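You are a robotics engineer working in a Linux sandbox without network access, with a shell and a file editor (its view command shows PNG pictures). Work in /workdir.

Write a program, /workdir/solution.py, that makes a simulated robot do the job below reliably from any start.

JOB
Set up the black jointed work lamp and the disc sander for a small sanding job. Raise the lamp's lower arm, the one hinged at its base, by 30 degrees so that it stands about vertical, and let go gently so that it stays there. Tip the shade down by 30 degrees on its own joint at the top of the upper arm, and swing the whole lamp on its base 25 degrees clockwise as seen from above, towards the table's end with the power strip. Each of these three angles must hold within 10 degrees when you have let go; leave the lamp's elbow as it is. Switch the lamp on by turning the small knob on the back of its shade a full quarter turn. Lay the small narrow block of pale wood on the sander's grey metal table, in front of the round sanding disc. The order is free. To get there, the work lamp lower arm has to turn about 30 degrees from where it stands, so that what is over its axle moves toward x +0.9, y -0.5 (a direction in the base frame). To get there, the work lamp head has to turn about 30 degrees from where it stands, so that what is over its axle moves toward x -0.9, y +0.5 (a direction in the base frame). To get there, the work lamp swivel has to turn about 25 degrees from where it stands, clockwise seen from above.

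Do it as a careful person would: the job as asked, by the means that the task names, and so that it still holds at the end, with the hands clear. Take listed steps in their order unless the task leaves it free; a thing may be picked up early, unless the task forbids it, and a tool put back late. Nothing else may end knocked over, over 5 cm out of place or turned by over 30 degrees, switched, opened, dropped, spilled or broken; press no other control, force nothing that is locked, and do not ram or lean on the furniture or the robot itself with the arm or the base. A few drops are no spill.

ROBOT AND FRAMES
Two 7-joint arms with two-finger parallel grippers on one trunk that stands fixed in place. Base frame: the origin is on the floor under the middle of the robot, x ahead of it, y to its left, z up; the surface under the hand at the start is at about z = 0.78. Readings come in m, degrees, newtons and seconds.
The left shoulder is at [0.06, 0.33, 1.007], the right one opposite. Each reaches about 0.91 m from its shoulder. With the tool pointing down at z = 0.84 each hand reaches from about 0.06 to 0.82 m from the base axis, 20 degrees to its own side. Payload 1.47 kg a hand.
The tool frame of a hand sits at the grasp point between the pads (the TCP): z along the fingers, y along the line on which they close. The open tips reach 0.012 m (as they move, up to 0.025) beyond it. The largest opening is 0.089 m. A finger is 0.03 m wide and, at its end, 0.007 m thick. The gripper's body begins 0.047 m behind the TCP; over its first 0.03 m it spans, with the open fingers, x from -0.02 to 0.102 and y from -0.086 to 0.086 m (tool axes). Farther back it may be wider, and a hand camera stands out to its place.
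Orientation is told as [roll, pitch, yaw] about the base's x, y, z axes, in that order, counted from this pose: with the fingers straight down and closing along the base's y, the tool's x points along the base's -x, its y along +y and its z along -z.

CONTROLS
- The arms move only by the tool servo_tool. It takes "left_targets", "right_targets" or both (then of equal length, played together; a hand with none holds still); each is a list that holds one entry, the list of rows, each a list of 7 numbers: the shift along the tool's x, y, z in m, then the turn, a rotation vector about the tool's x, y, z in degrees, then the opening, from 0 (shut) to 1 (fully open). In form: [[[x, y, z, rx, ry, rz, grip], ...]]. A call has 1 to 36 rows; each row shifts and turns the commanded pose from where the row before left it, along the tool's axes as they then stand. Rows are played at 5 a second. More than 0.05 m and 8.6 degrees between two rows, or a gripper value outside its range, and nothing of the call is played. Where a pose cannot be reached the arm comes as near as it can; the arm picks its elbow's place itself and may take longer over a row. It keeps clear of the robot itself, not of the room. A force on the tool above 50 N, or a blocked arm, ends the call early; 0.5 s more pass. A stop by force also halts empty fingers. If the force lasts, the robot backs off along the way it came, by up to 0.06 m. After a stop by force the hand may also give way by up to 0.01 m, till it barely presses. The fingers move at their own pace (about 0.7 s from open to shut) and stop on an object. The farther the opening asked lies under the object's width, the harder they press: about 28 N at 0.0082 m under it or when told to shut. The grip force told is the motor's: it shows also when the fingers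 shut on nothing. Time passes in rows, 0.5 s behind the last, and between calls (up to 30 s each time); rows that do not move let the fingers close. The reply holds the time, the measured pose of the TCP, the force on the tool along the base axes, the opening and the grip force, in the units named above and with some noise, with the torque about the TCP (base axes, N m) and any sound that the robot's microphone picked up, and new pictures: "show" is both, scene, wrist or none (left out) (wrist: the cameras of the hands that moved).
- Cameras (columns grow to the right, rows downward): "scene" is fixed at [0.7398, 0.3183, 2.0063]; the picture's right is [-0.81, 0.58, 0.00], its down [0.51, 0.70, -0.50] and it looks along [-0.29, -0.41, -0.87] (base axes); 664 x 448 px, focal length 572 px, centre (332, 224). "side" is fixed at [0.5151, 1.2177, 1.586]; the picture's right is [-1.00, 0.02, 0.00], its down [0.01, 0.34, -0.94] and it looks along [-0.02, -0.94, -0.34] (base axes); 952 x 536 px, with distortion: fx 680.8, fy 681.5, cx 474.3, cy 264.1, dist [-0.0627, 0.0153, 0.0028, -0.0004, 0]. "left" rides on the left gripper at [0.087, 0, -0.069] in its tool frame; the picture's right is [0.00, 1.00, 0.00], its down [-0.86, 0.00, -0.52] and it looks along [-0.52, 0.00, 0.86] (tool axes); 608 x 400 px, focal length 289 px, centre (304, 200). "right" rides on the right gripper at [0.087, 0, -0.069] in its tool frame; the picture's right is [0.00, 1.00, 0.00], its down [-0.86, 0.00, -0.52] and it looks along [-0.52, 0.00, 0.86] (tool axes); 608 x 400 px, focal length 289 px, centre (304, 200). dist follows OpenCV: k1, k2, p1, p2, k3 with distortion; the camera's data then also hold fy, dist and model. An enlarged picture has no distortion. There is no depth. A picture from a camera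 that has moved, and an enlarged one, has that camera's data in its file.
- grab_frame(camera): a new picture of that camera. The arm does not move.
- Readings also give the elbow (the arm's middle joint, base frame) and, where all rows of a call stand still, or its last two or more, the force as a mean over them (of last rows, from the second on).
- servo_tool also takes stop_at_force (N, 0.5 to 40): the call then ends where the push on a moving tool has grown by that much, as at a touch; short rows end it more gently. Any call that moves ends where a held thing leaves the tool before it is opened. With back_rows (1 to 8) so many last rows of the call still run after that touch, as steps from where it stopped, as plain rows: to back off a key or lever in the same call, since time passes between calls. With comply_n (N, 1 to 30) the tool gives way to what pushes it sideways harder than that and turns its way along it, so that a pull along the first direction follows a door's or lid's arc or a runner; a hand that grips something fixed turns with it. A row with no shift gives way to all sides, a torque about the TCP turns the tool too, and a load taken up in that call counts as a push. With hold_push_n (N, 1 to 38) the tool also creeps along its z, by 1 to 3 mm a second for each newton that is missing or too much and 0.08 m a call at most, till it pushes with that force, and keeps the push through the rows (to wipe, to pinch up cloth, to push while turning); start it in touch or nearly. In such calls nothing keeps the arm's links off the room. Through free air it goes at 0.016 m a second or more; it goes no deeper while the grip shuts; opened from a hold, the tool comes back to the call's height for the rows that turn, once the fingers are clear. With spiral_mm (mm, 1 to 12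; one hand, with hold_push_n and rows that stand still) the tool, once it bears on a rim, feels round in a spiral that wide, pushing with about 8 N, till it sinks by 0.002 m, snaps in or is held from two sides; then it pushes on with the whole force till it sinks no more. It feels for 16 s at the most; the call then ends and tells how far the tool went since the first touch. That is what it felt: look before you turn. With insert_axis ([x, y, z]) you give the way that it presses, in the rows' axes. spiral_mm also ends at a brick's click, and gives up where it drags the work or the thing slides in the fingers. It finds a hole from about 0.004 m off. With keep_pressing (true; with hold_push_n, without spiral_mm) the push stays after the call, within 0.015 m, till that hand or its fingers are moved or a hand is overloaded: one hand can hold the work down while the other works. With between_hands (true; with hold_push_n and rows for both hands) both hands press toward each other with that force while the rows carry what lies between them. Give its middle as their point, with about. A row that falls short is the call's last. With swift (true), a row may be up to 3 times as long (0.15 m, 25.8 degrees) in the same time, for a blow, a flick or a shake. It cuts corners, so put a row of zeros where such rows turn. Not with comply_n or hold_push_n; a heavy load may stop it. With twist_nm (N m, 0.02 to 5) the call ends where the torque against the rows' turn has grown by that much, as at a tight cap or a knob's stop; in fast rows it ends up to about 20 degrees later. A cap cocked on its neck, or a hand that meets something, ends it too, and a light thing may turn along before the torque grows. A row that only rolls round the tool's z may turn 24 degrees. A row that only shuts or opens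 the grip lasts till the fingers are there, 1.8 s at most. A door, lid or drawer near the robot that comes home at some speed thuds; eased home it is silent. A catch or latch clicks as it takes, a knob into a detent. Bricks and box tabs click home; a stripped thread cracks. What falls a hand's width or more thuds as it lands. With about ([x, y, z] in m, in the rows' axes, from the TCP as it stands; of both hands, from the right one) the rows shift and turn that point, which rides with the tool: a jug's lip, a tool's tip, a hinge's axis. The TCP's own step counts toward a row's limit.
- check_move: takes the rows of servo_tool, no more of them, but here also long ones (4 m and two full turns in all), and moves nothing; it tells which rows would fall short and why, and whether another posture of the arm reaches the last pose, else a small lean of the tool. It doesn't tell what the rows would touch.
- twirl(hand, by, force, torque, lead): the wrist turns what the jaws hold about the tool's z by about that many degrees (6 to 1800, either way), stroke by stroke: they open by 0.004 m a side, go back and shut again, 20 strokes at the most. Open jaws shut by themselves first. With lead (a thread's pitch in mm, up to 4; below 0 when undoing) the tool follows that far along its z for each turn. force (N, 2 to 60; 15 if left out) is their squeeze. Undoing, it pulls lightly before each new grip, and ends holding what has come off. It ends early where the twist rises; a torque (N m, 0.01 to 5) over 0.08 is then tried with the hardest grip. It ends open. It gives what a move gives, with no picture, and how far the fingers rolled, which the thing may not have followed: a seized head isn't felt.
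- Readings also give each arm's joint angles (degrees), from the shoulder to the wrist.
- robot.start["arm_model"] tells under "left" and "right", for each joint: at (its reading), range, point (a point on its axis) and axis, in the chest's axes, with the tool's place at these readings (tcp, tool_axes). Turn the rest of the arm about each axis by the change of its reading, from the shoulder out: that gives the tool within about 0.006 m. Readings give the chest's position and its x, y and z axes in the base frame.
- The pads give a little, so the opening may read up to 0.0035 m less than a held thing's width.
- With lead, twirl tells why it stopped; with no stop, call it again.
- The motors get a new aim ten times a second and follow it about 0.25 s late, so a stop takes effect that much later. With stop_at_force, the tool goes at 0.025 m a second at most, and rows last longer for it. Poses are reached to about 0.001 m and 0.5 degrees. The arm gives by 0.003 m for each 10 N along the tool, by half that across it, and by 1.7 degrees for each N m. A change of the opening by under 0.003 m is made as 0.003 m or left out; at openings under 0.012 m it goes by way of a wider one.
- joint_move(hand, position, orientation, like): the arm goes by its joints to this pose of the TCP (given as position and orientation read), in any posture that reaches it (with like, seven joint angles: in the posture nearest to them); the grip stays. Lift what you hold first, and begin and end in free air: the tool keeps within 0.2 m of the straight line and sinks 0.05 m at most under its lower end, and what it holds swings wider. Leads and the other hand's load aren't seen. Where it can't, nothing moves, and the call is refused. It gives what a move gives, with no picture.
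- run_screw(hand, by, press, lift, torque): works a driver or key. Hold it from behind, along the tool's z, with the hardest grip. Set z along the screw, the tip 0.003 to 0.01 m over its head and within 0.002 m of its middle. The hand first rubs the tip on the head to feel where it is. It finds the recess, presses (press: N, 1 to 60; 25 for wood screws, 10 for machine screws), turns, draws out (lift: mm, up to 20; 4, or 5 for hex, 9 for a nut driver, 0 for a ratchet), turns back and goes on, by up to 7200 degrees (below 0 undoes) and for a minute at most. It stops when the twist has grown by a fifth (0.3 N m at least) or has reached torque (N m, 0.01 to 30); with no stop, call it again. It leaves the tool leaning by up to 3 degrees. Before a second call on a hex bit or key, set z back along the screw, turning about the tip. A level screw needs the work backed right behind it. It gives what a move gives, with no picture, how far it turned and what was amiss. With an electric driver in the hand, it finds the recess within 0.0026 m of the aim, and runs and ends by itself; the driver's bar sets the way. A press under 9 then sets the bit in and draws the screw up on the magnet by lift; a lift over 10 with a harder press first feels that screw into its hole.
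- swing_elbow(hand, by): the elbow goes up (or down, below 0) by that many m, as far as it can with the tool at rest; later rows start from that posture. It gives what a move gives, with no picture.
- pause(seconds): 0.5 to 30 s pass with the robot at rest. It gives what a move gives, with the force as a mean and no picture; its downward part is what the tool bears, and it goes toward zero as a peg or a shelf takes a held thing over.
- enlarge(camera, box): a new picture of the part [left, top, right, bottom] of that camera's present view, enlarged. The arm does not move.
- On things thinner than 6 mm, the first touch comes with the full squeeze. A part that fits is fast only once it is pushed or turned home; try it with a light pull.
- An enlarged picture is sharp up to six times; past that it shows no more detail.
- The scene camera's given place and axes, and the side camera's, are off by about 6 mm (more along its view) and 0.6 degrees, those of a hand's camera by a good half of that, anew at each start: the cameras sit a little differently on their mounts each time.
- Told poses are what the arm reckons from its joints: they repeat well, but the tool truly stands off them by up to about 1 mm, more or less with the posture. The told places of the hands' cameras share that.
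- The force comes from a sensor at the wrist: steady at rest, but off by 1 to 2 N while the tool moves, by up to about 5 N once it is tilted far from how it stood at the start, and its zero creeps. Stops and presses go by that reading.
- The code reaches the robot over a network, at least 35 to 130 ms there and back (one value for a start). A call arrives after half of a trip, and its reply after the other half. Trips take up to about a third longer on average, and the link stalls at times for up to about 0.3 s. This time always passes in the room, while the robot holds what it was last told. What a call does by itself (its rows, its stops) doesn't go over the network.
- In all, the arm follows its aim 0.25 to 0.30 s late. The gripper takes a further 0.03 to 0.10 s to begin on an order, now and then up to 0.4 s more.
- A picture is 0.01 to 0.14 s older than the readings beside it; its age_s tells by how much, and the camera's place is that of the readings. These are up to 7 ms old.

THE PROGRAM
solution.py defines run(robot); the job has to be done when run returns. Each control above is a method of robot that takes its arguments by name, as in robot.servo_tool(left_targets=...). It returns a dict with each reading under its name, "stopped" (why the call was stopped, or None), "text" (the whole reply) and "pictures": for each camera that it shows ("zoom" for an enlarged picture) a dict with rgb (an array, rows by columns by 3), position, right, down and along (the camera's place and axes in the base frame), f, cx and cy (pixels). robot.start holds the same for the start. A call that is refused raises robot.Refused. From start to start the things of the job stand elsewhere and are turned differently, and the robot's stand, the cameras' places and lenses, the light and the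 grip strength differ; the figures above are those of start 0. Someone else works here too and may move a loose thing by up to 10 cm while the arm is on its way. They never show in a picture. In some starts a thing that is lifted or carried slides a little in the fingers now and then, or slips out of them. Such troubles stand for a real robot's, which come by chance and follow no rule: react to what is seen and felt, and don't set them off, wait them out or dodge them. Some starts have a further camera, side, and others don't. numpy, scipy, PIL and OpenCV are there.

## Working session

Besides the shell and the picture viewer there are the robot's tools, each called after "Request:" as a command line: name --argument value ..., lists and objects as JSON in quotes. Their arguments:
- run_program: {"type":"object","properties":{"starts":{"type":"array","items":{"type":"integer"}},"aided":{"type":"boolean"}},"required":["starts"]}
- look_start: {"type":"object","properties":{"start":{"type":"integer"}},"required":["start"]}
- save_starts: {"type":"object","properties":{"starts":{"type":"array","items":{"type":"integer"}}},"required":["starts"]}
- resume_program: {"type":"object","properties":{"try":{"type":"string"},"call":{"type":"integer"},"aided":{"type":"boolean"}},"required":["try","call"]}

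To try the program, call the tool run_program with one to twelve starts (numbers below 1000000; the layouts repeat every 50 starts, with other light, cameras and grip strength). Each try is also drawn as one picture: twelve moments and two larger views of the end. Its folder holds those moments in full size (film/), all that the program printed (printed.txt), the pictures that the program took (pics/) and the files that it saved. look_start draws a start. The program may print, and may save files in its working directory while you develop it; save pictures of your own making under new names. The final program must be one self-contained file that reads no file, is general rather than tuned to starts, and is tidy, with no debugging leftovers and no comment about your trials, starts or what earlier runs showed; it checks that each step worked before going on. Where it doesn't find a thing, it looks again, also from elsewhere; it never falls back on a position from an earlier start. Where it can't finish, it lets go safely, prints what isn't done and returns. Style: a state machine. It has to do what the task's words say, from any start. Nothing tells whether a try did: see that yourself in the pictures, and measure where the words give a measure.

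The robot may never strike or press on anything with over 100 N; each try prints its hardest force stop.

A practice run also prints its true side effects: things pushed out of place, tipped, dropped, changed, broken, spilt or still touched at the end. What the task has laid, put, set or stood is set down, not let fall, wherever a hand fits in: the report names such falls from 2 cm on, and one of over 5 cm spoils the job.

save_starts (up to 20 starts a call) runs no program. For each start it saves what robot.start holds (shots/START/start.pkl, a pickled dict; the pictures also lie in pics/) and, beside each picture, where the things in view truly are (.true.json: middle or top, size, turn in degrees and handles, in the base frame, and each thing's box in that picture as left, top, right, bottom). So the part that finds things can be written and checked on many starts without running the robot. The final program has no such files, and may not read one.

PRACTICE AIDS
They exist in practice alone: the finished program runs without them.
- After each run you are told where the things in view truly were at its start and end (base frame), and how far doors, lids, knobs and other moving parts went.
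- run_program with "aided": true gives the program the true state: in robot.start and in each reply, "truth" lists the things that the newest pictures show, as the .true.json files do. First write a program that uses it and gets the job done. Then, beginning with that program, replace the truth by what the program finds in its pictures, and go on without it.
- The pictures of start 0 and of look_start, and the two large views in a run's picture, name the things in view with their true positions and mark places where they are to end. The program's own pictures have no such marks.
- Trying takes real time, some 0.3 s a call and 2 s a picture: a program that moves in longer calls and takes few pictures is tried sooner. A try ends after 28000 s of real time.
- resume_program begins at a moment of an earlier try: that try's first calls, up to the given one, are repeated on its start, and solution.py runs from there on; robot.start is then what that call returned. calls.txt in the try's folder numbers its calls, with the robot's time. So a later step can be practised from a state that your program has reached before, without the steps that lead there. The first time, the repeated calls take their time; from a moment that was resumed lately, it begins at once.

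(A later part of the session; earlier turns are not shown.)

```bash
cd /workdir; sed -n '/== take_arm/,/== make_room/p' runs/013_start59/log.txt | cut -c1-170; echo; sed -n '/== place_block/,$p' runs/013_start5/log.txt | grep -v "jo r" | grep -v "^   . se r.*o 0.04" | cut -c1-200
```

```text
== take_arm
   . jo r t 34.4 [ 0.508 -0.444  1.397] F [-0.2, -0.1, 0.5] T [0.06, 0.05, 0.03] o 0.0889 [ 37 -35 -25 101 -48  59 -67]  
   . jo r t 36.9 [ 0.514 -0.412  1.54 ] F [-0.1, 0.0, 0.2] T [0.05, 0.03, 0.03] o 0.0889 [ 17 -30 -24 102 -78   5  18]  
   . jo r t 39.4 [ 0.463 -0.325  1.411] F [-0.1, 0.1, 0.3] T [0.02, 0.05, 0.01] o 0.0889 [  -8  -24  -20  103 -106  -52  104]  
  lamp [ 0.917 -0.24   0.782 21.802  0.286 -0.403  0.412] sup 0.90 knob [0.522 0.066 1.285] TRUE [21.9, -0.0, -0.0, 0.0, 89.3] [0.521, 0.065, 1.284]
   . jo r t 43.6 [ 0.651 -0.28   1.057] F [-0.1, 0.1, 0.6] T [-0.03, 0.07, 0.01] o 0.0889 [ 25  36 -51 116 -54 -82  14]  
  lamp [ 0.917 -0.238  0.782 22.164  0.023 -0.284  0.134] sup 0.84 knob [0.522 0.064 1.287] TRUE [21.9, -0.0, -0.0, 0.0, 89.3] [0.521, 0.065, 1.284]
   . se r t 45.6 [ 0.775 -0.214  1.01 ] F [-0.3, -0.3, 0.6] T [-0.04, 0.05, 0.04] o 0.0889 [  8  65 -31  70 -40 -79  20]  
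   . se r t 48.6 [ 0.819 -0.172  1.016] F [-0.6, -0.1, 0.4] T [0.0, 0.04, -0.01] o 0.0889 [  5  75 -28  44 -42 -67  27]  
   . se r t 50.1 [ 0.818 -0.171  1.016] F [-0.6, -0.1, 0.4] T [-0.01, 0.05, -0.01] o 0.0889 [  5  75 -28  45 -42 -67  27]  
   . se r t 52.1 [ 0.818 -0.17   1.016] F [-5.6, 0.5, 0.3] T [-0.11, 0.26, -0.16] o 0.0334 [  5  75 -28  45 -42 -67  27]  
== swing_lamp
   . se r t 53.6 [ 0.828 -0.164  1.018] F [-15.0, 9.7, -8.9] T [-0.76, -0.57, -0.01] o 0.0338 [  7  73 -27  48 -41 -63  28]  
   . se r t 55.2 [ 0.847 -0.173  1.028] F [-10.8, 12.8, -10.9] T [-0.59, -0.49, 0.35] o 0.0338 [  6  73 -26  45 -42 -58  34]  
   . se r t 56.6 [ 0.86  -0.18   1.035] F [-11.2, 13.1, -10.2] T [-0.64, -0.51, 0.36] o 0.0338 [  6  71 -25  47 -40 -54  36]  
   . se r t 57.9 [ 0.865 -0.177  1.036] F [-13.2, 12.1, -9.9] T [-0.44, -0.32, 0.01] o 0.0334 [ 10  67 -26  56 -34 -52  30]  
   . se r t 59.1 [ 0.869 -0.174  1.036] F [-10.5, 9.7, -10.2] T [-0.36, -0.21, 0.0] o 0.0334 [ 13  66 -27  61 -28 -50  25]  
   . se r t 60.4 [ 0.874 -0.172  1.036] F [-10.0, 7.1, -8.7] T [-0.58, -0.18, -0.04] o 0.0334 [ 16  64 -28  64 -22 -48  20]  
   . se r t 61.6 [ 0.878 -0.169  1.036] F [-8.8, 6.3, -9.2] T [-0.53, 0.09, -0.02] o 0.0334 [ 19  64 -29  66 -14 -46  16]  
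   . se r t 62.5 [ 0.879 -0.169  1.036] F [-8.7, 4.1, -9.2] T [-0.34, -0.11, -0.06] o 0.0334 [ 19  64 -29  66 -14 -46  16]  
   . se r t 63.7 [ 0.879 -0.169  1.036] F [-3.2, 1.6, -6.2] T [-0.36, 0.06, 0.2] o 0.0334 [ 21  65 -32  65 -13 -46  18]  
   . se r t 64.6 [ 0.879 -0.169  1.036] F [-1.3, 0.2, -4.2] T [-0.34, 0.09, 0.15] o 0.0334 [ 21  65 -32  65 -13 -46  18]  
   . se r t 65.4 [ 0.879 -0.169  1.036] F [-0.8, 0.4, -2.6] T [-0.34, 0.14, -0.11] o 0.0334 [ 21  65 -32  65 -13 -46  18]  
  lamp [  0.917  -0.238   0.781  -3.232 -11.469  -0.464   0.793] sup 0.79 knob [0.746 0.12  1.375] TRUE [-3.4, -11.7, 0.1, 0.2, 89.4] [0.745, 0.119, 1.374]
== tip_shade
   . se l t 69.8 [0.612 0.134 1.35 ] F [-0.3, -0.3, 0.1] T [-0.06, -0.11, -0.09] o 0.0 [108 -22 -80  80  12  56 -40]  
   . se l t 77.6 [0.644 0.091 1.254] F [-5.4, 5.9, -0.3] T [-0.06, -0.04, -0.16] o 0.0 [117 -23 -87  92  12  40 -43]  
   . se l t 79.4 [0.602 0.15  1.303] F [0.4, 0.4, 0.5] T [-0.06, -0.02, -0.18] o 0.0 [ 94 -26 -67  93  11  49 -42]  
   . se l t 81.7 [0.602 0.15  1.303] F [0.2, 0.2, 0.2] T [-0.08, -0.06, -0.16] o 0.0889 [ 94 -26 -67  93  10  49 -42]  
  lamp [  0.918  -0.238   0.782  -3.206 -11.356  -0.513  29.152] sup 0.80 knob [0.75  0.113 1.309] TRUE [-3.5, -11.7, 0.2, 28.7, 89.6] [0.75, 0.113, 1.307]
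== raise_arm
   . se r t 84.5 [ 0.882 -0.168  1.035] F [-8.7, 12.3, -4.8] T [-0.94, -0.18, -0.15] o 0.035 [ 19  65 -30  64 -16 -45  21]  
   . se r t 86.2 [ 0.893 -0.186  1.043] F [-4.8, 16.9, -5.2] T [-0.7, -0.07, 0.04] o 0.035 [ 14  66 -27  59 -20 -42  28]  
   . se r t 87.4 [ 0.903 -0.202  1.047] F [-9.7, 15.4, -5.1] T [-0.42, 0.08, 0.09] o 0.0334 [ 11  67 -24  54 -26 -38  34]  
   . se r t 88.6 [ 0.911 -0.214  1.049] F [-11.2, 13.0, -5.1] T [-0.36, -0.06, 0.1] o 0.0331 [  7  68 -20  48 -33 -35  40]  
   . se r t 89.8 [ 0.921 -0.225  1.05 ] F [-7.8, 12.6, -3.9] T [-0.62, -0.03, 0.05] o 0.0327 [  0  73 -10  36 -48 -28  51]  
   . se r t 90.7 [ 0.921 -0.225  1.05 ] F [14.6, 12.1, -1.6] T [-0.57, -0.07, 0.19] o 0.0327 [  1  72 -12  37 -45 -29  50]  
   . se r t 91.7 [ 0.921 -0.225  1.05 ] F [-1.3, 6.0, -1.8] T [-0.54, -0.04, 0.04] o 0.0327 [  1  72 -12  37 -46 -29  50]  
   . se r t 92.6 [ 0.921 -0.225  1.05 ] F [-3.0, 2.1, -1.4] T [-0.54, -0.08, 0.28] o 0.0327 [  1  72 -12  38 -44 -29  49]  
  lamp [  0.917  -0.239   0.782 -14.619 -29.734   0.863  28.642] sup 0.82 knob [ 0.884 -0.013  1.403] TRUE [-14.8, -29.4, 0.3, 28.8, 89.7] [0.882, -0.014, 1.402]
   . se r t 95.5 [ 0.921 -0.224  1.051] F [18.2, 2.6, 1.3] T [-0.36, -0.02, 0.23] o 0.0323 [-14  77  42  39 -74 -18  27]  
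   . se r t 97.0 [ 0.922 -0.224  1.052] F [-5.2, 0.3, 0.4] T [0.03, 0.0, -0.31] o 0.0327 [-23  89  81  49 -72  -5 -14]  
   . se r t 98.3 [ 0.922 -0.223  1.052] F [-1.5, -1.5, 3.8] T [0.2, 0.15, -0.26] o 0.0327 [-24  94  94  52 -67   3 -31]  
   . se r t 99.1 [ 0.922 -0.223  1.052] F [1.1, -3.4, 5.2] T [0.38, 0.08, -0.14] o 0.0327 [-24  94  94  52 -67   2 -31]  
   . se r t 100.0 [ 0.922 -0.223  1.052] F [-0.3, -2.9, 2.9] T [0.59, 0.15, -0.22] o 0.0327 [-24  93  94  52 -67   2 -30]  
  lamp [  0.917  -0.239   0.782 -12.089 -29.924   1.355  28.382] sup 0.73 knob [ 0.874 -0.014  1.402] TRUE [-12.3, -29.4, 0.3, 28.9, 89.7] [0.872, -0.015, 1.401]
   . se r t 102.6 [ 0.921 -0.223  1.052] F [0.3, -3.9, 2.7] T [0.67, 0.22, -0.19] o 0.0327 [-25  96 100  53 -64   8 -40]  
   . se r t 103.7 [ 0.92  -0.222  1.052] F [2.1, -3.8, 3.6] T [0.54, 0.38, -0.05] o 0.0327 [-25  98 104  53 -61  12 -46]  
   . se r t 104.9 [ 0.919 -0.222  1.052] F [2.2, -4.2, 3.9] T [0.74, 0.49, -0.23] o 0.0331 [-25  99 108  52 -58  17 -52]  
   . se r t 105.8 [ 0.919 -0.222  1.052] F [4.3, -4.4, 4.3] T [0.66, 0.61, -0.15] o 0.0331 [-24  99 109  52 -58  17 -53]  
   . se r t 106.6 [ 0.919 -0.222  1.052] F [-0.5, -3.3, 2.0] T [0.6, 0.52, -0.16] o 0.0331 [-24  99 109  52 -58  17 -53]  
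  lamp [  0.917  -0.239   0.782  -2.978 -29.845   1.341  28.508] sup 0.72 knob [ 0.839 -0.024  1.402] TRUE [-3.2, -29.3, 0.4, 29.0, 89.7] [0.837, -0.024, 1.401]
   . se r t 110.1 [ 0.918 -0.218  1.052] F [-0.4, -0.1, 0.5] T [0.0, 0.06, 0.01] o 0.0885 [-24  99 109  52 -58  18 -55]  
   . se r t 111.7 [ 0.864 -0.262  1.054] F [-0.5, -0.6, 0.6] T [-0.01, 0.05, 0.06] o 0.0885 [-43 101 102  75 -66  13 -42]  
== check_lamp
   . se r t 113.5 [ 0.759 -0.327  1.131] F [0.1, -0.3, 0.3] T [0.03, 0.05, 0.09] o 0.0885 [-69  75  97  99 -70  22  -7]  
   . jo r t 115.7 [ 0.744 -0.284  1.077] F [0.1, -0.1, 0.6] T [0.02, 0.07, 0.05] o 0.0885 [-41  25  37 100 -89 -15  49]  
   . jo r t 118.6 [ 0.461 -0.38   1.41 ] F [0.3, -0.8, 0.5] T [0.03, 0.06, 0.16] o 0.0885 [ -16  -24  -19  103 -105  -52  103]  
  lamp [  0.918  -0.239   0.781  -2.623 -29.564   0.747  28.971] sup 0.86 knob [ 0.838 -0.024  1.402] TRUE [-2.9, -29.3, 0.4, 29.0, 89.7] [0.836, -0.024, 1.4]
== make_room

== place_block
   . se r t 148.3 [ 0.512 -0.398  0.929] F [-0.1, -0.1, 0.3] T [0.04, -0.02, 0.01] o 0.0 [  4  -2  -9 126 -12  53 -97] stopped in row 4 (right hand): the held thing left the tool; the commanded pose i
place_block: stopped in row 4 (right hand): the held thing left the tool; the commanded pose is now the measured one
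   . se r t 149.7 [ 0.512 -0.398  0.929] F [0.2, 0.3, 0.3] T [0.0, 0.02, 0.0] o 0.0 [  4  -2  -9 126 -12  53 -97]  
== find_block
   . se r t 159.1 [ 0.394 -0.23   1.139] F [0.0, 0.5, 0.0] T [-0.08, 0.0, 0.0] o 0.0885 [  18  -23   -1  111    0   92 -150]  
   . se r t 160.1 [ 0.394 -0.23   1.139] F [-0.1, 0.5, 0.1] T [-0.07, -0.02, 0.0] o 0.0885 [  18  -23   -1  111    0   92 -150]  
  block (array([  0.457,  -0.389,   0.781, 130.46 ]), 2, 0.94) [[0.533, -0.499, 0.882], -95.0, [0.075, 0.032, 0.026]]
== pick_block
  grasp yaw 180 lean 10 [-0.002  0.     0.029]
  block (array([  0.459,  -0.389,   0.781, 130.498]), 2, 0.97) [[0.533, -0.499, 0.882], -95.0, [0.075, 0.032, 0.026]]
  block (array([  0.459,  -0.389,   0.781, 130.198]), 2, 0.96) [[0.533, -0.499, 0.882], -95.0, [0.075, 0.032, 0.026]]
   . se r t 175.2 [ 0.457 -0.387  0.81 ] F [0.2, 0.1, 0.2] T [0.0, 0.03, 0.0] o 0.0283 [   2    0   -9  149  -16   25 -122]  
   . se r t 177.4 [ 0.457 -0.387  0.929] F [-0.3, -0.2, -0.1] T [0.05, -0.05, 0.02] o 0.0283 [   3  -16   -8  142  -13   48 -127]  
   . se r t 178.8 [ 0.457 -0.388  0.929] F [-0.3, 0.1, 0.0] T [0.0, -0.03, 0.01] o 0.0283 [   3  -16   -8  141  -13   48 -127]  
== place_block
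   . se r t 183.3 [0.4   0.14  0.929] F [-0.5, 0.2, 0.2] T [-0.02, -0.07, 0.0] o 0.0 [  37   20   23  100  -20   57 -112] stopped in row 21 (right hand): the held thing left the tool; the commanded po
place_block: stopped in row 21 (right hand): the held thing left the tool; the commanded pose is now the measured one
   . se r t 184.7 [0.401 0.14  0.929] F [0.1, 0.2, 0.0] T [-0.02, 0.01, -0.01] o 0.0 [  37   20   23  100  -20   57 -112]  
== find_block
   . se r t 194.2 [ 0.395 -0.229  1.139] F [0.1, 0.1, 0.5] T [-0.01, 0.02, -0.01] o 0.0885 [  18  -23   -1  111    0   92 -150]  
   . se r t 195.2 [ 0.395 -0.229  1.139] F [0.1, 0.0, 0.5] T [0.0, 0.02, 0.0] o 0.0885 [  18  -23   -1  111    0   92 -150]  
  block None [[0.376, 0.1, 0.793], -20.0, [0.075, 0.032, 0.026]]
  block None [[0.376, 0.1, 0.793], -20.0, [0.075, 0.032, 0.026]]
   . se r t 199.4 [0.377 0.081 1.01 ] F [0.4, 0.1, 0.3] T [-0.01, 0.06, -0.01] o 0.0885 [  33    9   20  100   -3   72 -126]  
  block (array([  0.375,   0.103,   0.78 , 164.91 ]), 2, 0.97) [[0.376, 0.1, 0.793], -20.0, [0.075, 0.032, 0.026]]
== pick_block
  grasp yaw 180 lean 40 [-0.023  0.     0.031]
   . se r t 203.4 [ 0.395 -0.23   1.138] F [-0.3, 0.7, 0.5] T [-0.1, -0.03, -0.01] o 0.0885 [  16  -23    0  111    0   92 -128]  
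  block (array([  0.377,   0.103,   0.779, 164.745]), 2, 0.96) [[0.376, 0.1, 0.793], -20.0, [0.075, 0.032, 0.026]]
  block (array([  0.377,   0.103,   0.779, -15.198]), 2, 0.94) [[0.376, 0.1, 0.793], -20.0, [0.075, 0.032, 0.026]]
   . se r t 218.5 [0.355 0.109 0.81 ] F [0.3, 0.1, 0.2] T [0.03, 0.06, 0.01] o 0.0288 [ 37  30  36 116 -71  62 -47]  
   . se r t 220.7 [0.355 0.108 0.93 ] F [0.7, 0.4, 0.0] T [0.0, 0.11, -0.03] o 0.0288 [ 32  15  42 115 -57  66 -62]  
   . se r t 222.1 [0.355 0.108 0.93 ] F [0.1, 0.3, 0.0] T [0.01, 0.05, 0.0] o 0.0288 [ 32  15  41 115 -57  66 -62]  
== place_block
   . se r t 224.2 [0.414 0.251 0.929] F [0.0, 0.4, -0.3] T [-0.03, 0.01, -0.02] o 0.0288 [ 42  40  38  84 -70  68 -78]  
   . se r t 229.3 [0.415 0.251 0.903] F [0.0, 0.7, 0.5] T [-0.06, -0.02, -0.03] o 0.0288 [ 42  41  37  85 -71  66 -75] stopped in row 22 (right hand): the force on the tool changed by as much as was a
   . se r t 230.7 [0.415 0.251 0.903] F [0.0, 0.6, 0.4] T [-0.06, 0.01, -0.03] o 0.0288 [ 42  41  37  85 -71  66 -75]  
   . se r t 236.7 [0.378 0.211 1.03 ] F [0.2, 0.5, 0.2] T [-0.04, 0.07, -0.02] o 0.0888 [ 37  24  43  91 -59  72 -84]  
  block (array([0.438, 0.254, 0.871, 0.956]), 2, 0.91) [[0.438, 0.251, 0.885], -4.0, [0.075, 0.032, 0.026]]
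== finish
   . se r t 240.9 [ 0.394 -0.229  1.14 ] F [0.2, 0.1, 0.3] T [-0.01, 0.04, -0.01] o 0.0888 [   7  -24    7  111    3   92 -124]  
The job is done.
```

```bash
cd /workdir; ls; wc -l dev/part1.py dev/part2.py dev/dbg.py; cat dev/mk.sh; cat dev/part1.py
```

```text
dev
pics
runs
shots
solution.py
start0
  393 dev/part1.py
  584 dev/part2.py
   43 dev/dbg.py
 1020 total
cd /workdir/dev; cat part1.py part2.py dbg.py $1 > ../solution.py; cd ..; python3 -c "import solution"
"""Set up the work lamp and lay the wood block on the disc sander's table.

Lamp, sander and block are found by fitting their outlines to the pictures. The left hand turns
the knob and tips the shade; the right hand steers the lamp by its lower arm and carries the
block. Lengths are in metres, angles in degrees, poses are 4 x 4 matrices in the base frame.
"""
from collections import Counter, namedtuple
from copy import deepcopy
from itertools import product

import cv2
import numpy as np
from scipy.spatial.transform import Rotation

X, Y, Z = np.eye(3)
ORIGIN = np.zeros(3)
BENCH_HEIGHT = 0.78


# ------------------------------------------------------------------------------------ geometry

def unit(vector):
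    return np.asarray(vector, float) / np.linalg.norm(vector)


def pose_of(position, axes):
    pose = np.eye(4)
    pose[:3, :3], pose[:3, 3] = axes, position
    return pose


def shift(offset):
    return pose_of(offset, np.eye(3))


def turn(axis, angle, pivot=ORIGIN):
    axes = cv2.Rodrigues(unit(axis) * np.radians(angle))[0]
    return pose_of(pivot - axes @ pivot, axes)


def frame(position, z, x_hint):
    """The pose with the given z axis whose x axis is nearest to x_hint."""
    z = unit(z)
    x = unit(x_hint - z * np.dot(x_hint, z))
    return pose_of(position, np.column_stack([x, np.cross(z, x), z]))


def move(pose, points):
    return np.asarray(points) @ pose[:3, :3].T + pose[:3, 3]


def offset_between(start, end):
    """Shift and rotation vector that lead from one pose to another, in the first one's axes."""
    relative = np.linalg.inv(start) @ end
    return relative[:3, 3], Rotation.from_matrix(relative[:3, :3]).as_rotvec(degrees=True)


def azimuth(vector):
    return np.degrees(np.arctan2(vector[1], vector[0]))


def wrap(angle):
    return (angle + 180) % 360 - 180


def lathe(origin, axis, profile, count=32):
    """Points on a body of revolution; profile lists (distance along the axis, radius)."""
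    pose = frame(origin, axis, X if abs(unit(axis)[0]) < 0.9 else Y)
    angles = np.linspace(0, 2 * np.pi, count, endpoint=False)
    return move(pose, [(r * np.cos(a), r * np.sin(a), h) for h, r in profile for a in angles])


# -------------------------------------------------------------------------------------- shapes

# A part is a convex "solid", an edge "line", or a dark "rod" of some radius, on one of the bodies.
Part = namedtuple("Part", "body kind points radius", defaults=[0.0])


class Shape:
    """A thing's parts, how its bodies hang together and what its outline looks like.

    A thing's state is x, y, z, yaw and then its joint angles. `contrast` rates a step in
    (brightness, warmth, greenness) from the inner to the outer side of the outline.
    """

    def __init__(self, parts, contrast, hinges=()):
        self.parts, self.contrast, self.hinges = parts, contrast, hinges
        ends = np.cumsum([len(part.points) for part in parts])
        self.indices = np.split(np.arange(ends[-1]), ends[:-1])

    def bodies(self, state):
        poses = [shift(state[:3]) @ turn(Z, state[3])]
        for pivot, angle in zip(self.hinges, state[4:]):
            poses.append(poses[-1] @ turn(Y, angle, pivot))
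        return poses

    def points(self, state):
        poses = self.bodies(state)
        return np.vstack([move(poses[part.body], part.points) for part in self.parts])


def purple_contrast(step):
    return np.hypot(0.7 * step[..., 0].clip(0), 2.5 * step[..., 2].clip(0))


def dark_contrast(step):
    return np.hypot(np.where(step[..., 0] > 0, 1.0, 0.6) * step[..., 0], 1.5 * step[..., 1])


def warm_contrast(step):
    return np.maximum(-1.5 * step[..., 1], 0)


# The lamp's own frame: origin under its post, x along its arms, hinges about y.
SWIVEL, LOWER, ELBOW, HEAD = 3, 4, 5, 6
LOWER_ARM, SHADE = 1, 3
FOOT_PIVOT = np.array([0, 0, 0.05])
ELBOW_PIVOT = np.array([0.1637, -0.0149, 0.306])
HEAD_PIVOT = np.array([0.3608, 0, 0.515])
KNOB_FOOT = np.array([0.4956, -0.0537, 0.504])
KNOB_AXIS = unit([0.379, -0.685, 0.622])
DOME_CENTRE = KNOB_FOOT - 0.151 * KNOB_AXIS
DOME_RADIUS = 0.1


def lamp_shape():
    parts = [Part(0, "solid", lathe(ORIGIN, Z, [(0.024, 0.0163), (0.05, 0.0163)], 12))]
    for body, start, end in ((1, FOOT_PIVOT, ELBOW_PIVOT), (2, ELBOW_PIVOT, HEAD_PIVOT)):
        apart = 0.012 * unit(np.cross(Y, end - start))
        parts += [Part(body, "rod", [start + side, end + side], 0.0035) for side in (apart, -apart)]
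        parts.append(Part(body, "solid", lathe(end, Y, [(-0.011, 0.0165), (0.0115, 0.0165)], 16)))
    dome = [(h, 0.098 * np.sqrt(1 - (h / 0.101) ** 2))
            for h in (0, 0.015, 0.03, 0.045, 0.06, 0.072, 0.082, 0.09)]
    parts += [
        Part(SHADE, "solid", lathe(DOME_CENTRE, KNOB_AXIS, dome, 40)),
        Part(SHADE, "solid", lathe(KNOB_FOOT, -KNOB_AXIS, [(0, 0.008), (0.009, 0.03), (0.054, 0.0333)])),
        Part(SHADE, "solid", lathe(KNOB_FOOT, KNOB_AXIS, [(0, 0.0065), (0.016, 0.0065)], 12)),
        Part(SHADE, "rod", [HEAD_PIVOT, KNOB_FOOT - 0.0325 * KNOB_AXIS], 0.0065)]
    return Shape(parts, dark_contrast, hinges=(FOOT_PIVOT, ELBOW_PIVOT, HEAD_PIVOT))


def sander_shape():
    """The table's two panels and the disc; origin in the middle of its top, x to the disc."""
    front, back, side = -0.0544, 0.054, 0.0965
    slot_front, slot_back = -0.0156, -0.001
    panels = [[(slot_front, side), (slot_front, -side), (front, -side), (front, side), (slot_front, side)],
              [(back, -side), (slot_back, -side), (slot_back, side), (back, side)]]
    disc = [(0.063, 0.012 + 0.085 * np.cos(angle), 0.04 + 0.085 * np.sin(angle))
            for angle in np.linspace(-0.2, np.pi + 0.2, 25)]
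    lines = [[(x, y, 0) for x, y in panel] for panel in panels] + [disc]
    return Shape([Part(0, "line", line) for line in lines], purple_contrast)


def block_shape(roll):
    """A prism with slanted ends on one of its long faces; origin under its middle, x along it."""
    corners = move(turn(X, roll), [(side * x, side * 0.0137, z)
                                   for side in (-1, 1) for x in (0.0362, -0.0257) for z in (-0.0125, 0.0125)])
    return Shape([Part(0, "solid", corners - corners[:, 2].min() * Z)], warm_contrast)


LAMP, SANDER = lamp_shape(), sander_shape()
BLOCKS = [block_shape(roll) for roll in (0, 90, 180, 270)]


# -------------------------------------------------------------------------------------- vision

CAMERAS = ("scene", "side", "left", "right")
MOUNT_SPREAD = np.concatenate([[0.005] * 3 + [0.5] * 3] * 2 + [[0.0025] * 3 + [0.3] * 3] * 2)
HAND_CAMERA = frame([0.087, 0, -0.069], [-0.517, 0, 0.856], Y)

# Marks along an outline: each lies `share` of the way between two of the shape's points.
Marks = namedtuple("Marks", "first second share normal radius pixel depth")


class View:
    """An undistorted picture with its camera, whose mounting error can be corrected."""

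    def __init__(self, camera, picture, opening=None):
        self.camera = CAMERAS.index(camera)
        self.focal = picture["f"]
        self.centre = np.array([picture["cx"], picture["cy"]]) - 0.5
        rgb = picture["rgb"]
        if picture.get("dist") is not None:
            lens, plain = (np.array([[self.focal, 0, self.centre[0]], [0, fy, self.centre[1]], [0, 0, 1]])
                           for fy in (picture["fy"], self.focal))
            rgb = cv2.undistort(rgb, lens, np.array(picture["dist"], float), None, plain)
        self.colour = cv2.GaussianBlur(rgb.astype(np.float32), (0, 0), 0.6) + 12
        red, green, blue = cv2.split(self.colour)
        self.features = np.log(np.dstack([self.colour.mean(2), red / blue, green / np.sqrt(red * blue)]))
        self.free = np.zeros(rgb.shape[:2], np.uint8)
        self.free[3:-3, 3:-3] = 1
        if opening is not None:
            self._hide_fingers(opening)
        self.told = frame(picture["position"], picture["along"], np.array(picture["right"]))
        self.pose = self.told

    def _hide_fingers(self, opening):
        self.pose = HAND_CAMERA
        inner, tip = opening / 2 - 0.003, 0.028 - 1.6 * opening ** 2
        sections = ((tip, inner + 0.014), (-0.04, inner + 0.05))
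        for side in (-1, 1):
            corners = [(x, side * y, z) for z, outer in sections
                       for x in (-0.019, 0.019) for y in (inner, outer)]
            pixels = self.project(np.array(corners))[0].astype(np.int32)
            cv2.fillConvexPoly(self.free, cv2.convexHull(pixels), 0)

    def correct(self, mounts):
        error = mounts[6 * self.camera:][:6]
        self.pose = self.told @ pose_of(error[:3], cv2.Rodrigues(np.radians(error[3:]))[0])

    def project(self, points):
        local = (points - self.pose[:3, 3]) @ self.pose[:3, :3]
        depth = np.maximum(local[..., 2], 0.02)
        return self.centre + self.focal * local[..., :2] / depth[..., None], depth

    def cell(self, pixels):
        """Row and column of each pixel; those outside the picture land on its unused border."""
        cells = np.clip(np.rint(pixels), 0, np.array(self.free.shape[::-1]) - 1).astype(int)
        return cells[..., 1], cells[..., 0]

    def sample(self, pixels):
        return cv2.remap(self.features, pixels.astype(np.float32), None, cv2.INTER_LINEAR,
                         borderMode=cv2.BORDER_REPLICATE)

    def edge_maps(self, contrast, directions=16):
        """For each direction, how much better than usual there an edge facing that way is near."""
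        slope_x, slope_y = (cv2.Sobel(self.features, -1, *order) / 3 for order in ((1, 0), (0, 1)))
        maps = []
        for angle in np.arange(directions) * 2 * np.pi / directions:
            across = slope_x * np.cos(angle) + slope_y * np.sin(angle)
            along = slope_y * np.cos(angle) - slope_x * np.sin(angle)
            strength = contrast(across) ** 2
            edges = (strength / (strength + 4 * (along ** 2).sum(2) + 0.2 ** 2)) ** 2 * self.free
            near = cv2.GaussianBlur(cv2.dilate(edges.astype(np.float32), np.ones((3, 3))), (0, 0), 1.5)
            maps.append((near - cv2.blur(near, (41, 41))) * self.free)
        return np.array(maps)


def between(points, marks):
    return points[marks.first] * (1 - marks.share) + points[marks.second] * marks.share


def outline(shape, points, view, gap=5.0):
    """Marks every few pixels along the outline that the shape shows in a view."""
    pixels, depth = view.project(points)
    columns, hulls = [], []
    for number, (part, path) in enumerate(zip(shape.parts, shape.indices)):
        if part.kind == "solid":
            hull = cv2.convexHull(pixels[path].astype(np.float32), returnPoints=False)[:, 0]
            path = path[np.r_[hull, hull[0]]]
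        sides = np.diff(pixels[path], axis=0)
        lengths = np.linalg.norm(sides, axis=1) + 1e-9
        normals = sides[:, ::-1] * [1, -1] / lengths[:, None]
        if part.kind == "solid":
            hulls.append((number, normals, (pixels[path[:-1]] * normals).sum(1)))
        run = np.r_[0, np.cumsum(lengths)]
        count = int(np.clip(run[-1] / gap, 2, 70))
        stations = (np.arange(count) + 0.5) * run[-1] / count
        side = np.searchsorted(run, stations) - 1
        first, second, share = path[side], path[side + 1], (stations - run[side]) / lengths[side]
        share = share * depth[first] / (share * depth[first] + (1 - share) * depth[second])
        columns.append((first, second, share[:, None], normals[side],
                        np.full(count, part.radius), np.full(count, number)))
    *fields, owner = map(np.concatenate, zip(*columns))
    marks = Marks(*fields, None, None)
    marks = Marks(*fields, *view.project(between(points, marks)))
    shown = (view.free[view.cell(marks.pixel)] > 0) & (marks.depth > 0.04)
    for number, normals, bounds in hulls:
        shown &= (owner == number) | ((marks.pixel @ normals.T - bounds).max(1) > 1.5)
    return Marks(*(field[shown] for field in marks))


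def match(shape, marks, view, reach):
    """For each mark, how many pixels off along its normal the real edge lies, and how surely."""
    spread = np.maximum(reach * view.focal / marks.depth, 1.0)[:, None]
    offsets = spread * np.linspace(-2.5, 2.5, 41)
    normal = marks.normal[:, None]
    tangent = 1.5 * normal[..., ::-1] * [1, -1]

    def features_at(extra):
        pixels = marks.pixel[:, None] + normal * (offsets + extra[:, None])[..., None]
        return (view.sample(pixels - tangent) + view.sample(pixels + tangent)) / 2

    width = marks.radius * view.focal / marks.depth
    rod = width > 0
    inner, outer = np.where(rod, np.maximum(width - 1, 0), -1), np.where(rod, width + 1.2, 1)
    step = features_at(outer) - features_at(inner)
    ridge = np.minimum(step, features_at(-outer) - features_at(-inner))[..., 0].clip(0)
    response = np.where(rod[:, None], ridge, shape.contrast(step))
    middle = response[:, 1:-1]
    peaks = np.pad(middle * ((middle >= response[:, :-2]) & (middle > response[:, 2:])), ((0, 0), (1, 1)))
    weights = (peaks ** 2 / (peaks ** 2 + 0.15 ** 2)) ** 2 * (1 + peaks)
    weights *= np.exp(-0.5 * (offsets / spread) ** 2)
    total = weights.sum(1) + 1e-9
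    return (weights * offsets).sum(1) / total, weights.max(1) / (total + 0.3)


class Track:
    """A Kalman estimate of one thing's state together with the cameras' mounting errors."""

    def __init__(self, shape, state, spread, cameras_from=None):
        self.shape, self.size = shape, len(state)
        self.vector = np.r_[state, np.zeros_like(MOUNT_SPREAD)]
        self.covariance = np.diag(np.r_[spread, MOUNT_SPREAD] ** 2)
        if cameras_from is not None:
            known = len(MOUNT_SPREAD)
            self.vector[-known:] = cameras_from.mounts
            self.covariance[-known:, -known:] = cameras_from.covariance[-known:, -known:]
        self.support = 0.0

    @property
    def state(self):
        return self.vector[:self.size].copy()

    @property
    def mounts(self):
        return self.vector[self.size:]

    def body(self, number=0):
        return self.shape.bodies(self.state)[number]

    def expect(self, state, spread):
        """The thing has been moved to about this state."""
        self.vector[:self.size] = state
        self.covariance[:self.size, :self.size] += np.diag(np.square(spread))

    def observe(self, views, reach=0.006):
        """Fit the outline to the views; support becomes the share of it that lies on edges."""
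        prior, prior_information = self.vector.copy(), np.linalg.inv(self.covariance)
        for scale in np.geomspace(reach, 0.001, 12):
            information = prior_information.copy()
            gradient = prior_information @ (prior - self.vector)
            sureness = [[0.0]]
            for view in views:
                view.correct(self.mounts)
                marks = outline(self.shape, self.shape.points(self.state), view)
                if len(marks.first) < 8:
                    continue
                offsets, sure = match(self.shape, marks, view, scale)
                slopes = self._slopes(marks, view)
                noise = np.maximum(0.7, 0.0007 * view.focal / marks.depth)
                weights = sure / noise ** 2 * min(1.0, 60 / len(sure))
                information += slopes.T @ (slopes * weights[:, None])
                gradient += slopes.T @ (weights * offsets)
                sureness.append(np.minimum(sure / 0.5, 1))
            self.vector = self.vector + np.linalg.solve(information, gradient)
        self.covariance = np.linalg.inv(information)
        self.support = np.concatenate(sureness).mean()

    def _slopes(self, marks, view):
        """How each mark moves along its normal with each entry of the estimate."""
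        slopes = np.zeros((len(marks.first), len(self.vector)))
        for entry in np.r_[:self.size, self.size + 6 * view.camera + np.arange(6)]:
            nudged = self.vector.copy()
            nudged[entry] += 1e-5
            view.correct(nudged[self.size:])
            pixels = view.project(between(self.shape.points(nudged[:self.size]), marks))[0]
            slopes[:, entry] = ((pixels - marks.pixel) * marks.normal).sum(1) / 1e-5
        view.correct(self.mounts)
        return slopes


def candidates(shape, views, centre, extent, yaws, step, count=5):
    """The best distinct states within `extent` (x, y) of the state `centre`, at these yaws."""
    maps = [view.edge_maps(shape.contrast) for view in views]
    cells = (np.arange(20) - 9.5) * step
    shifts = np.array(list(product(cells, cells, [0])))
    tiles = [20 * step * (np.arange(n) - (n - 1) / 2) for n in np.ceil(np.divide(extent, 10 * step))]
    states, scores = [], []
    for dx, dy, yaw in product(*tiles, yaws):
        state = np.r_[centre[:3] + np.array([dx, dy, 0]), yaw, centre[4:]]
        points, score = shape.points(state), np.zeros(len(shifts))
        for view, edges in zip(views, maps):
            marks = outline(shape, points, view)
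            facing = np.rint(azimuth(marks.normal.T) / 360 * len(edges)).astype(int) % len(edges)
            rows, columns = view.cell(view.project(between(points, marks) + shifts[:, None])[0])
            score += edges[facing, rows, columns].sum(1) / (len(facing) + 10)
        states.append(np.r_[state[:3] + shifts[score.argmax()], state[3:]])
        scores.append(score.max())
    best = []
    for number in np.argsort(scores)[::-1]:
        state = states[number]
        if len(best) < count and all(np.linalg.norm(state[:2] - other[:2]) > 4 * step for other in best):
            best.append(state)
    return best


def best_fit(tracks, views, reach, least_support):
    """The track that fits the views best, or None if even that one fits badly."""
    for track in tracks:
        track.observe(views, reach)
    best = max(tracks, key=lambda track: track.support)
    return best if best.support >= least_support else None
```

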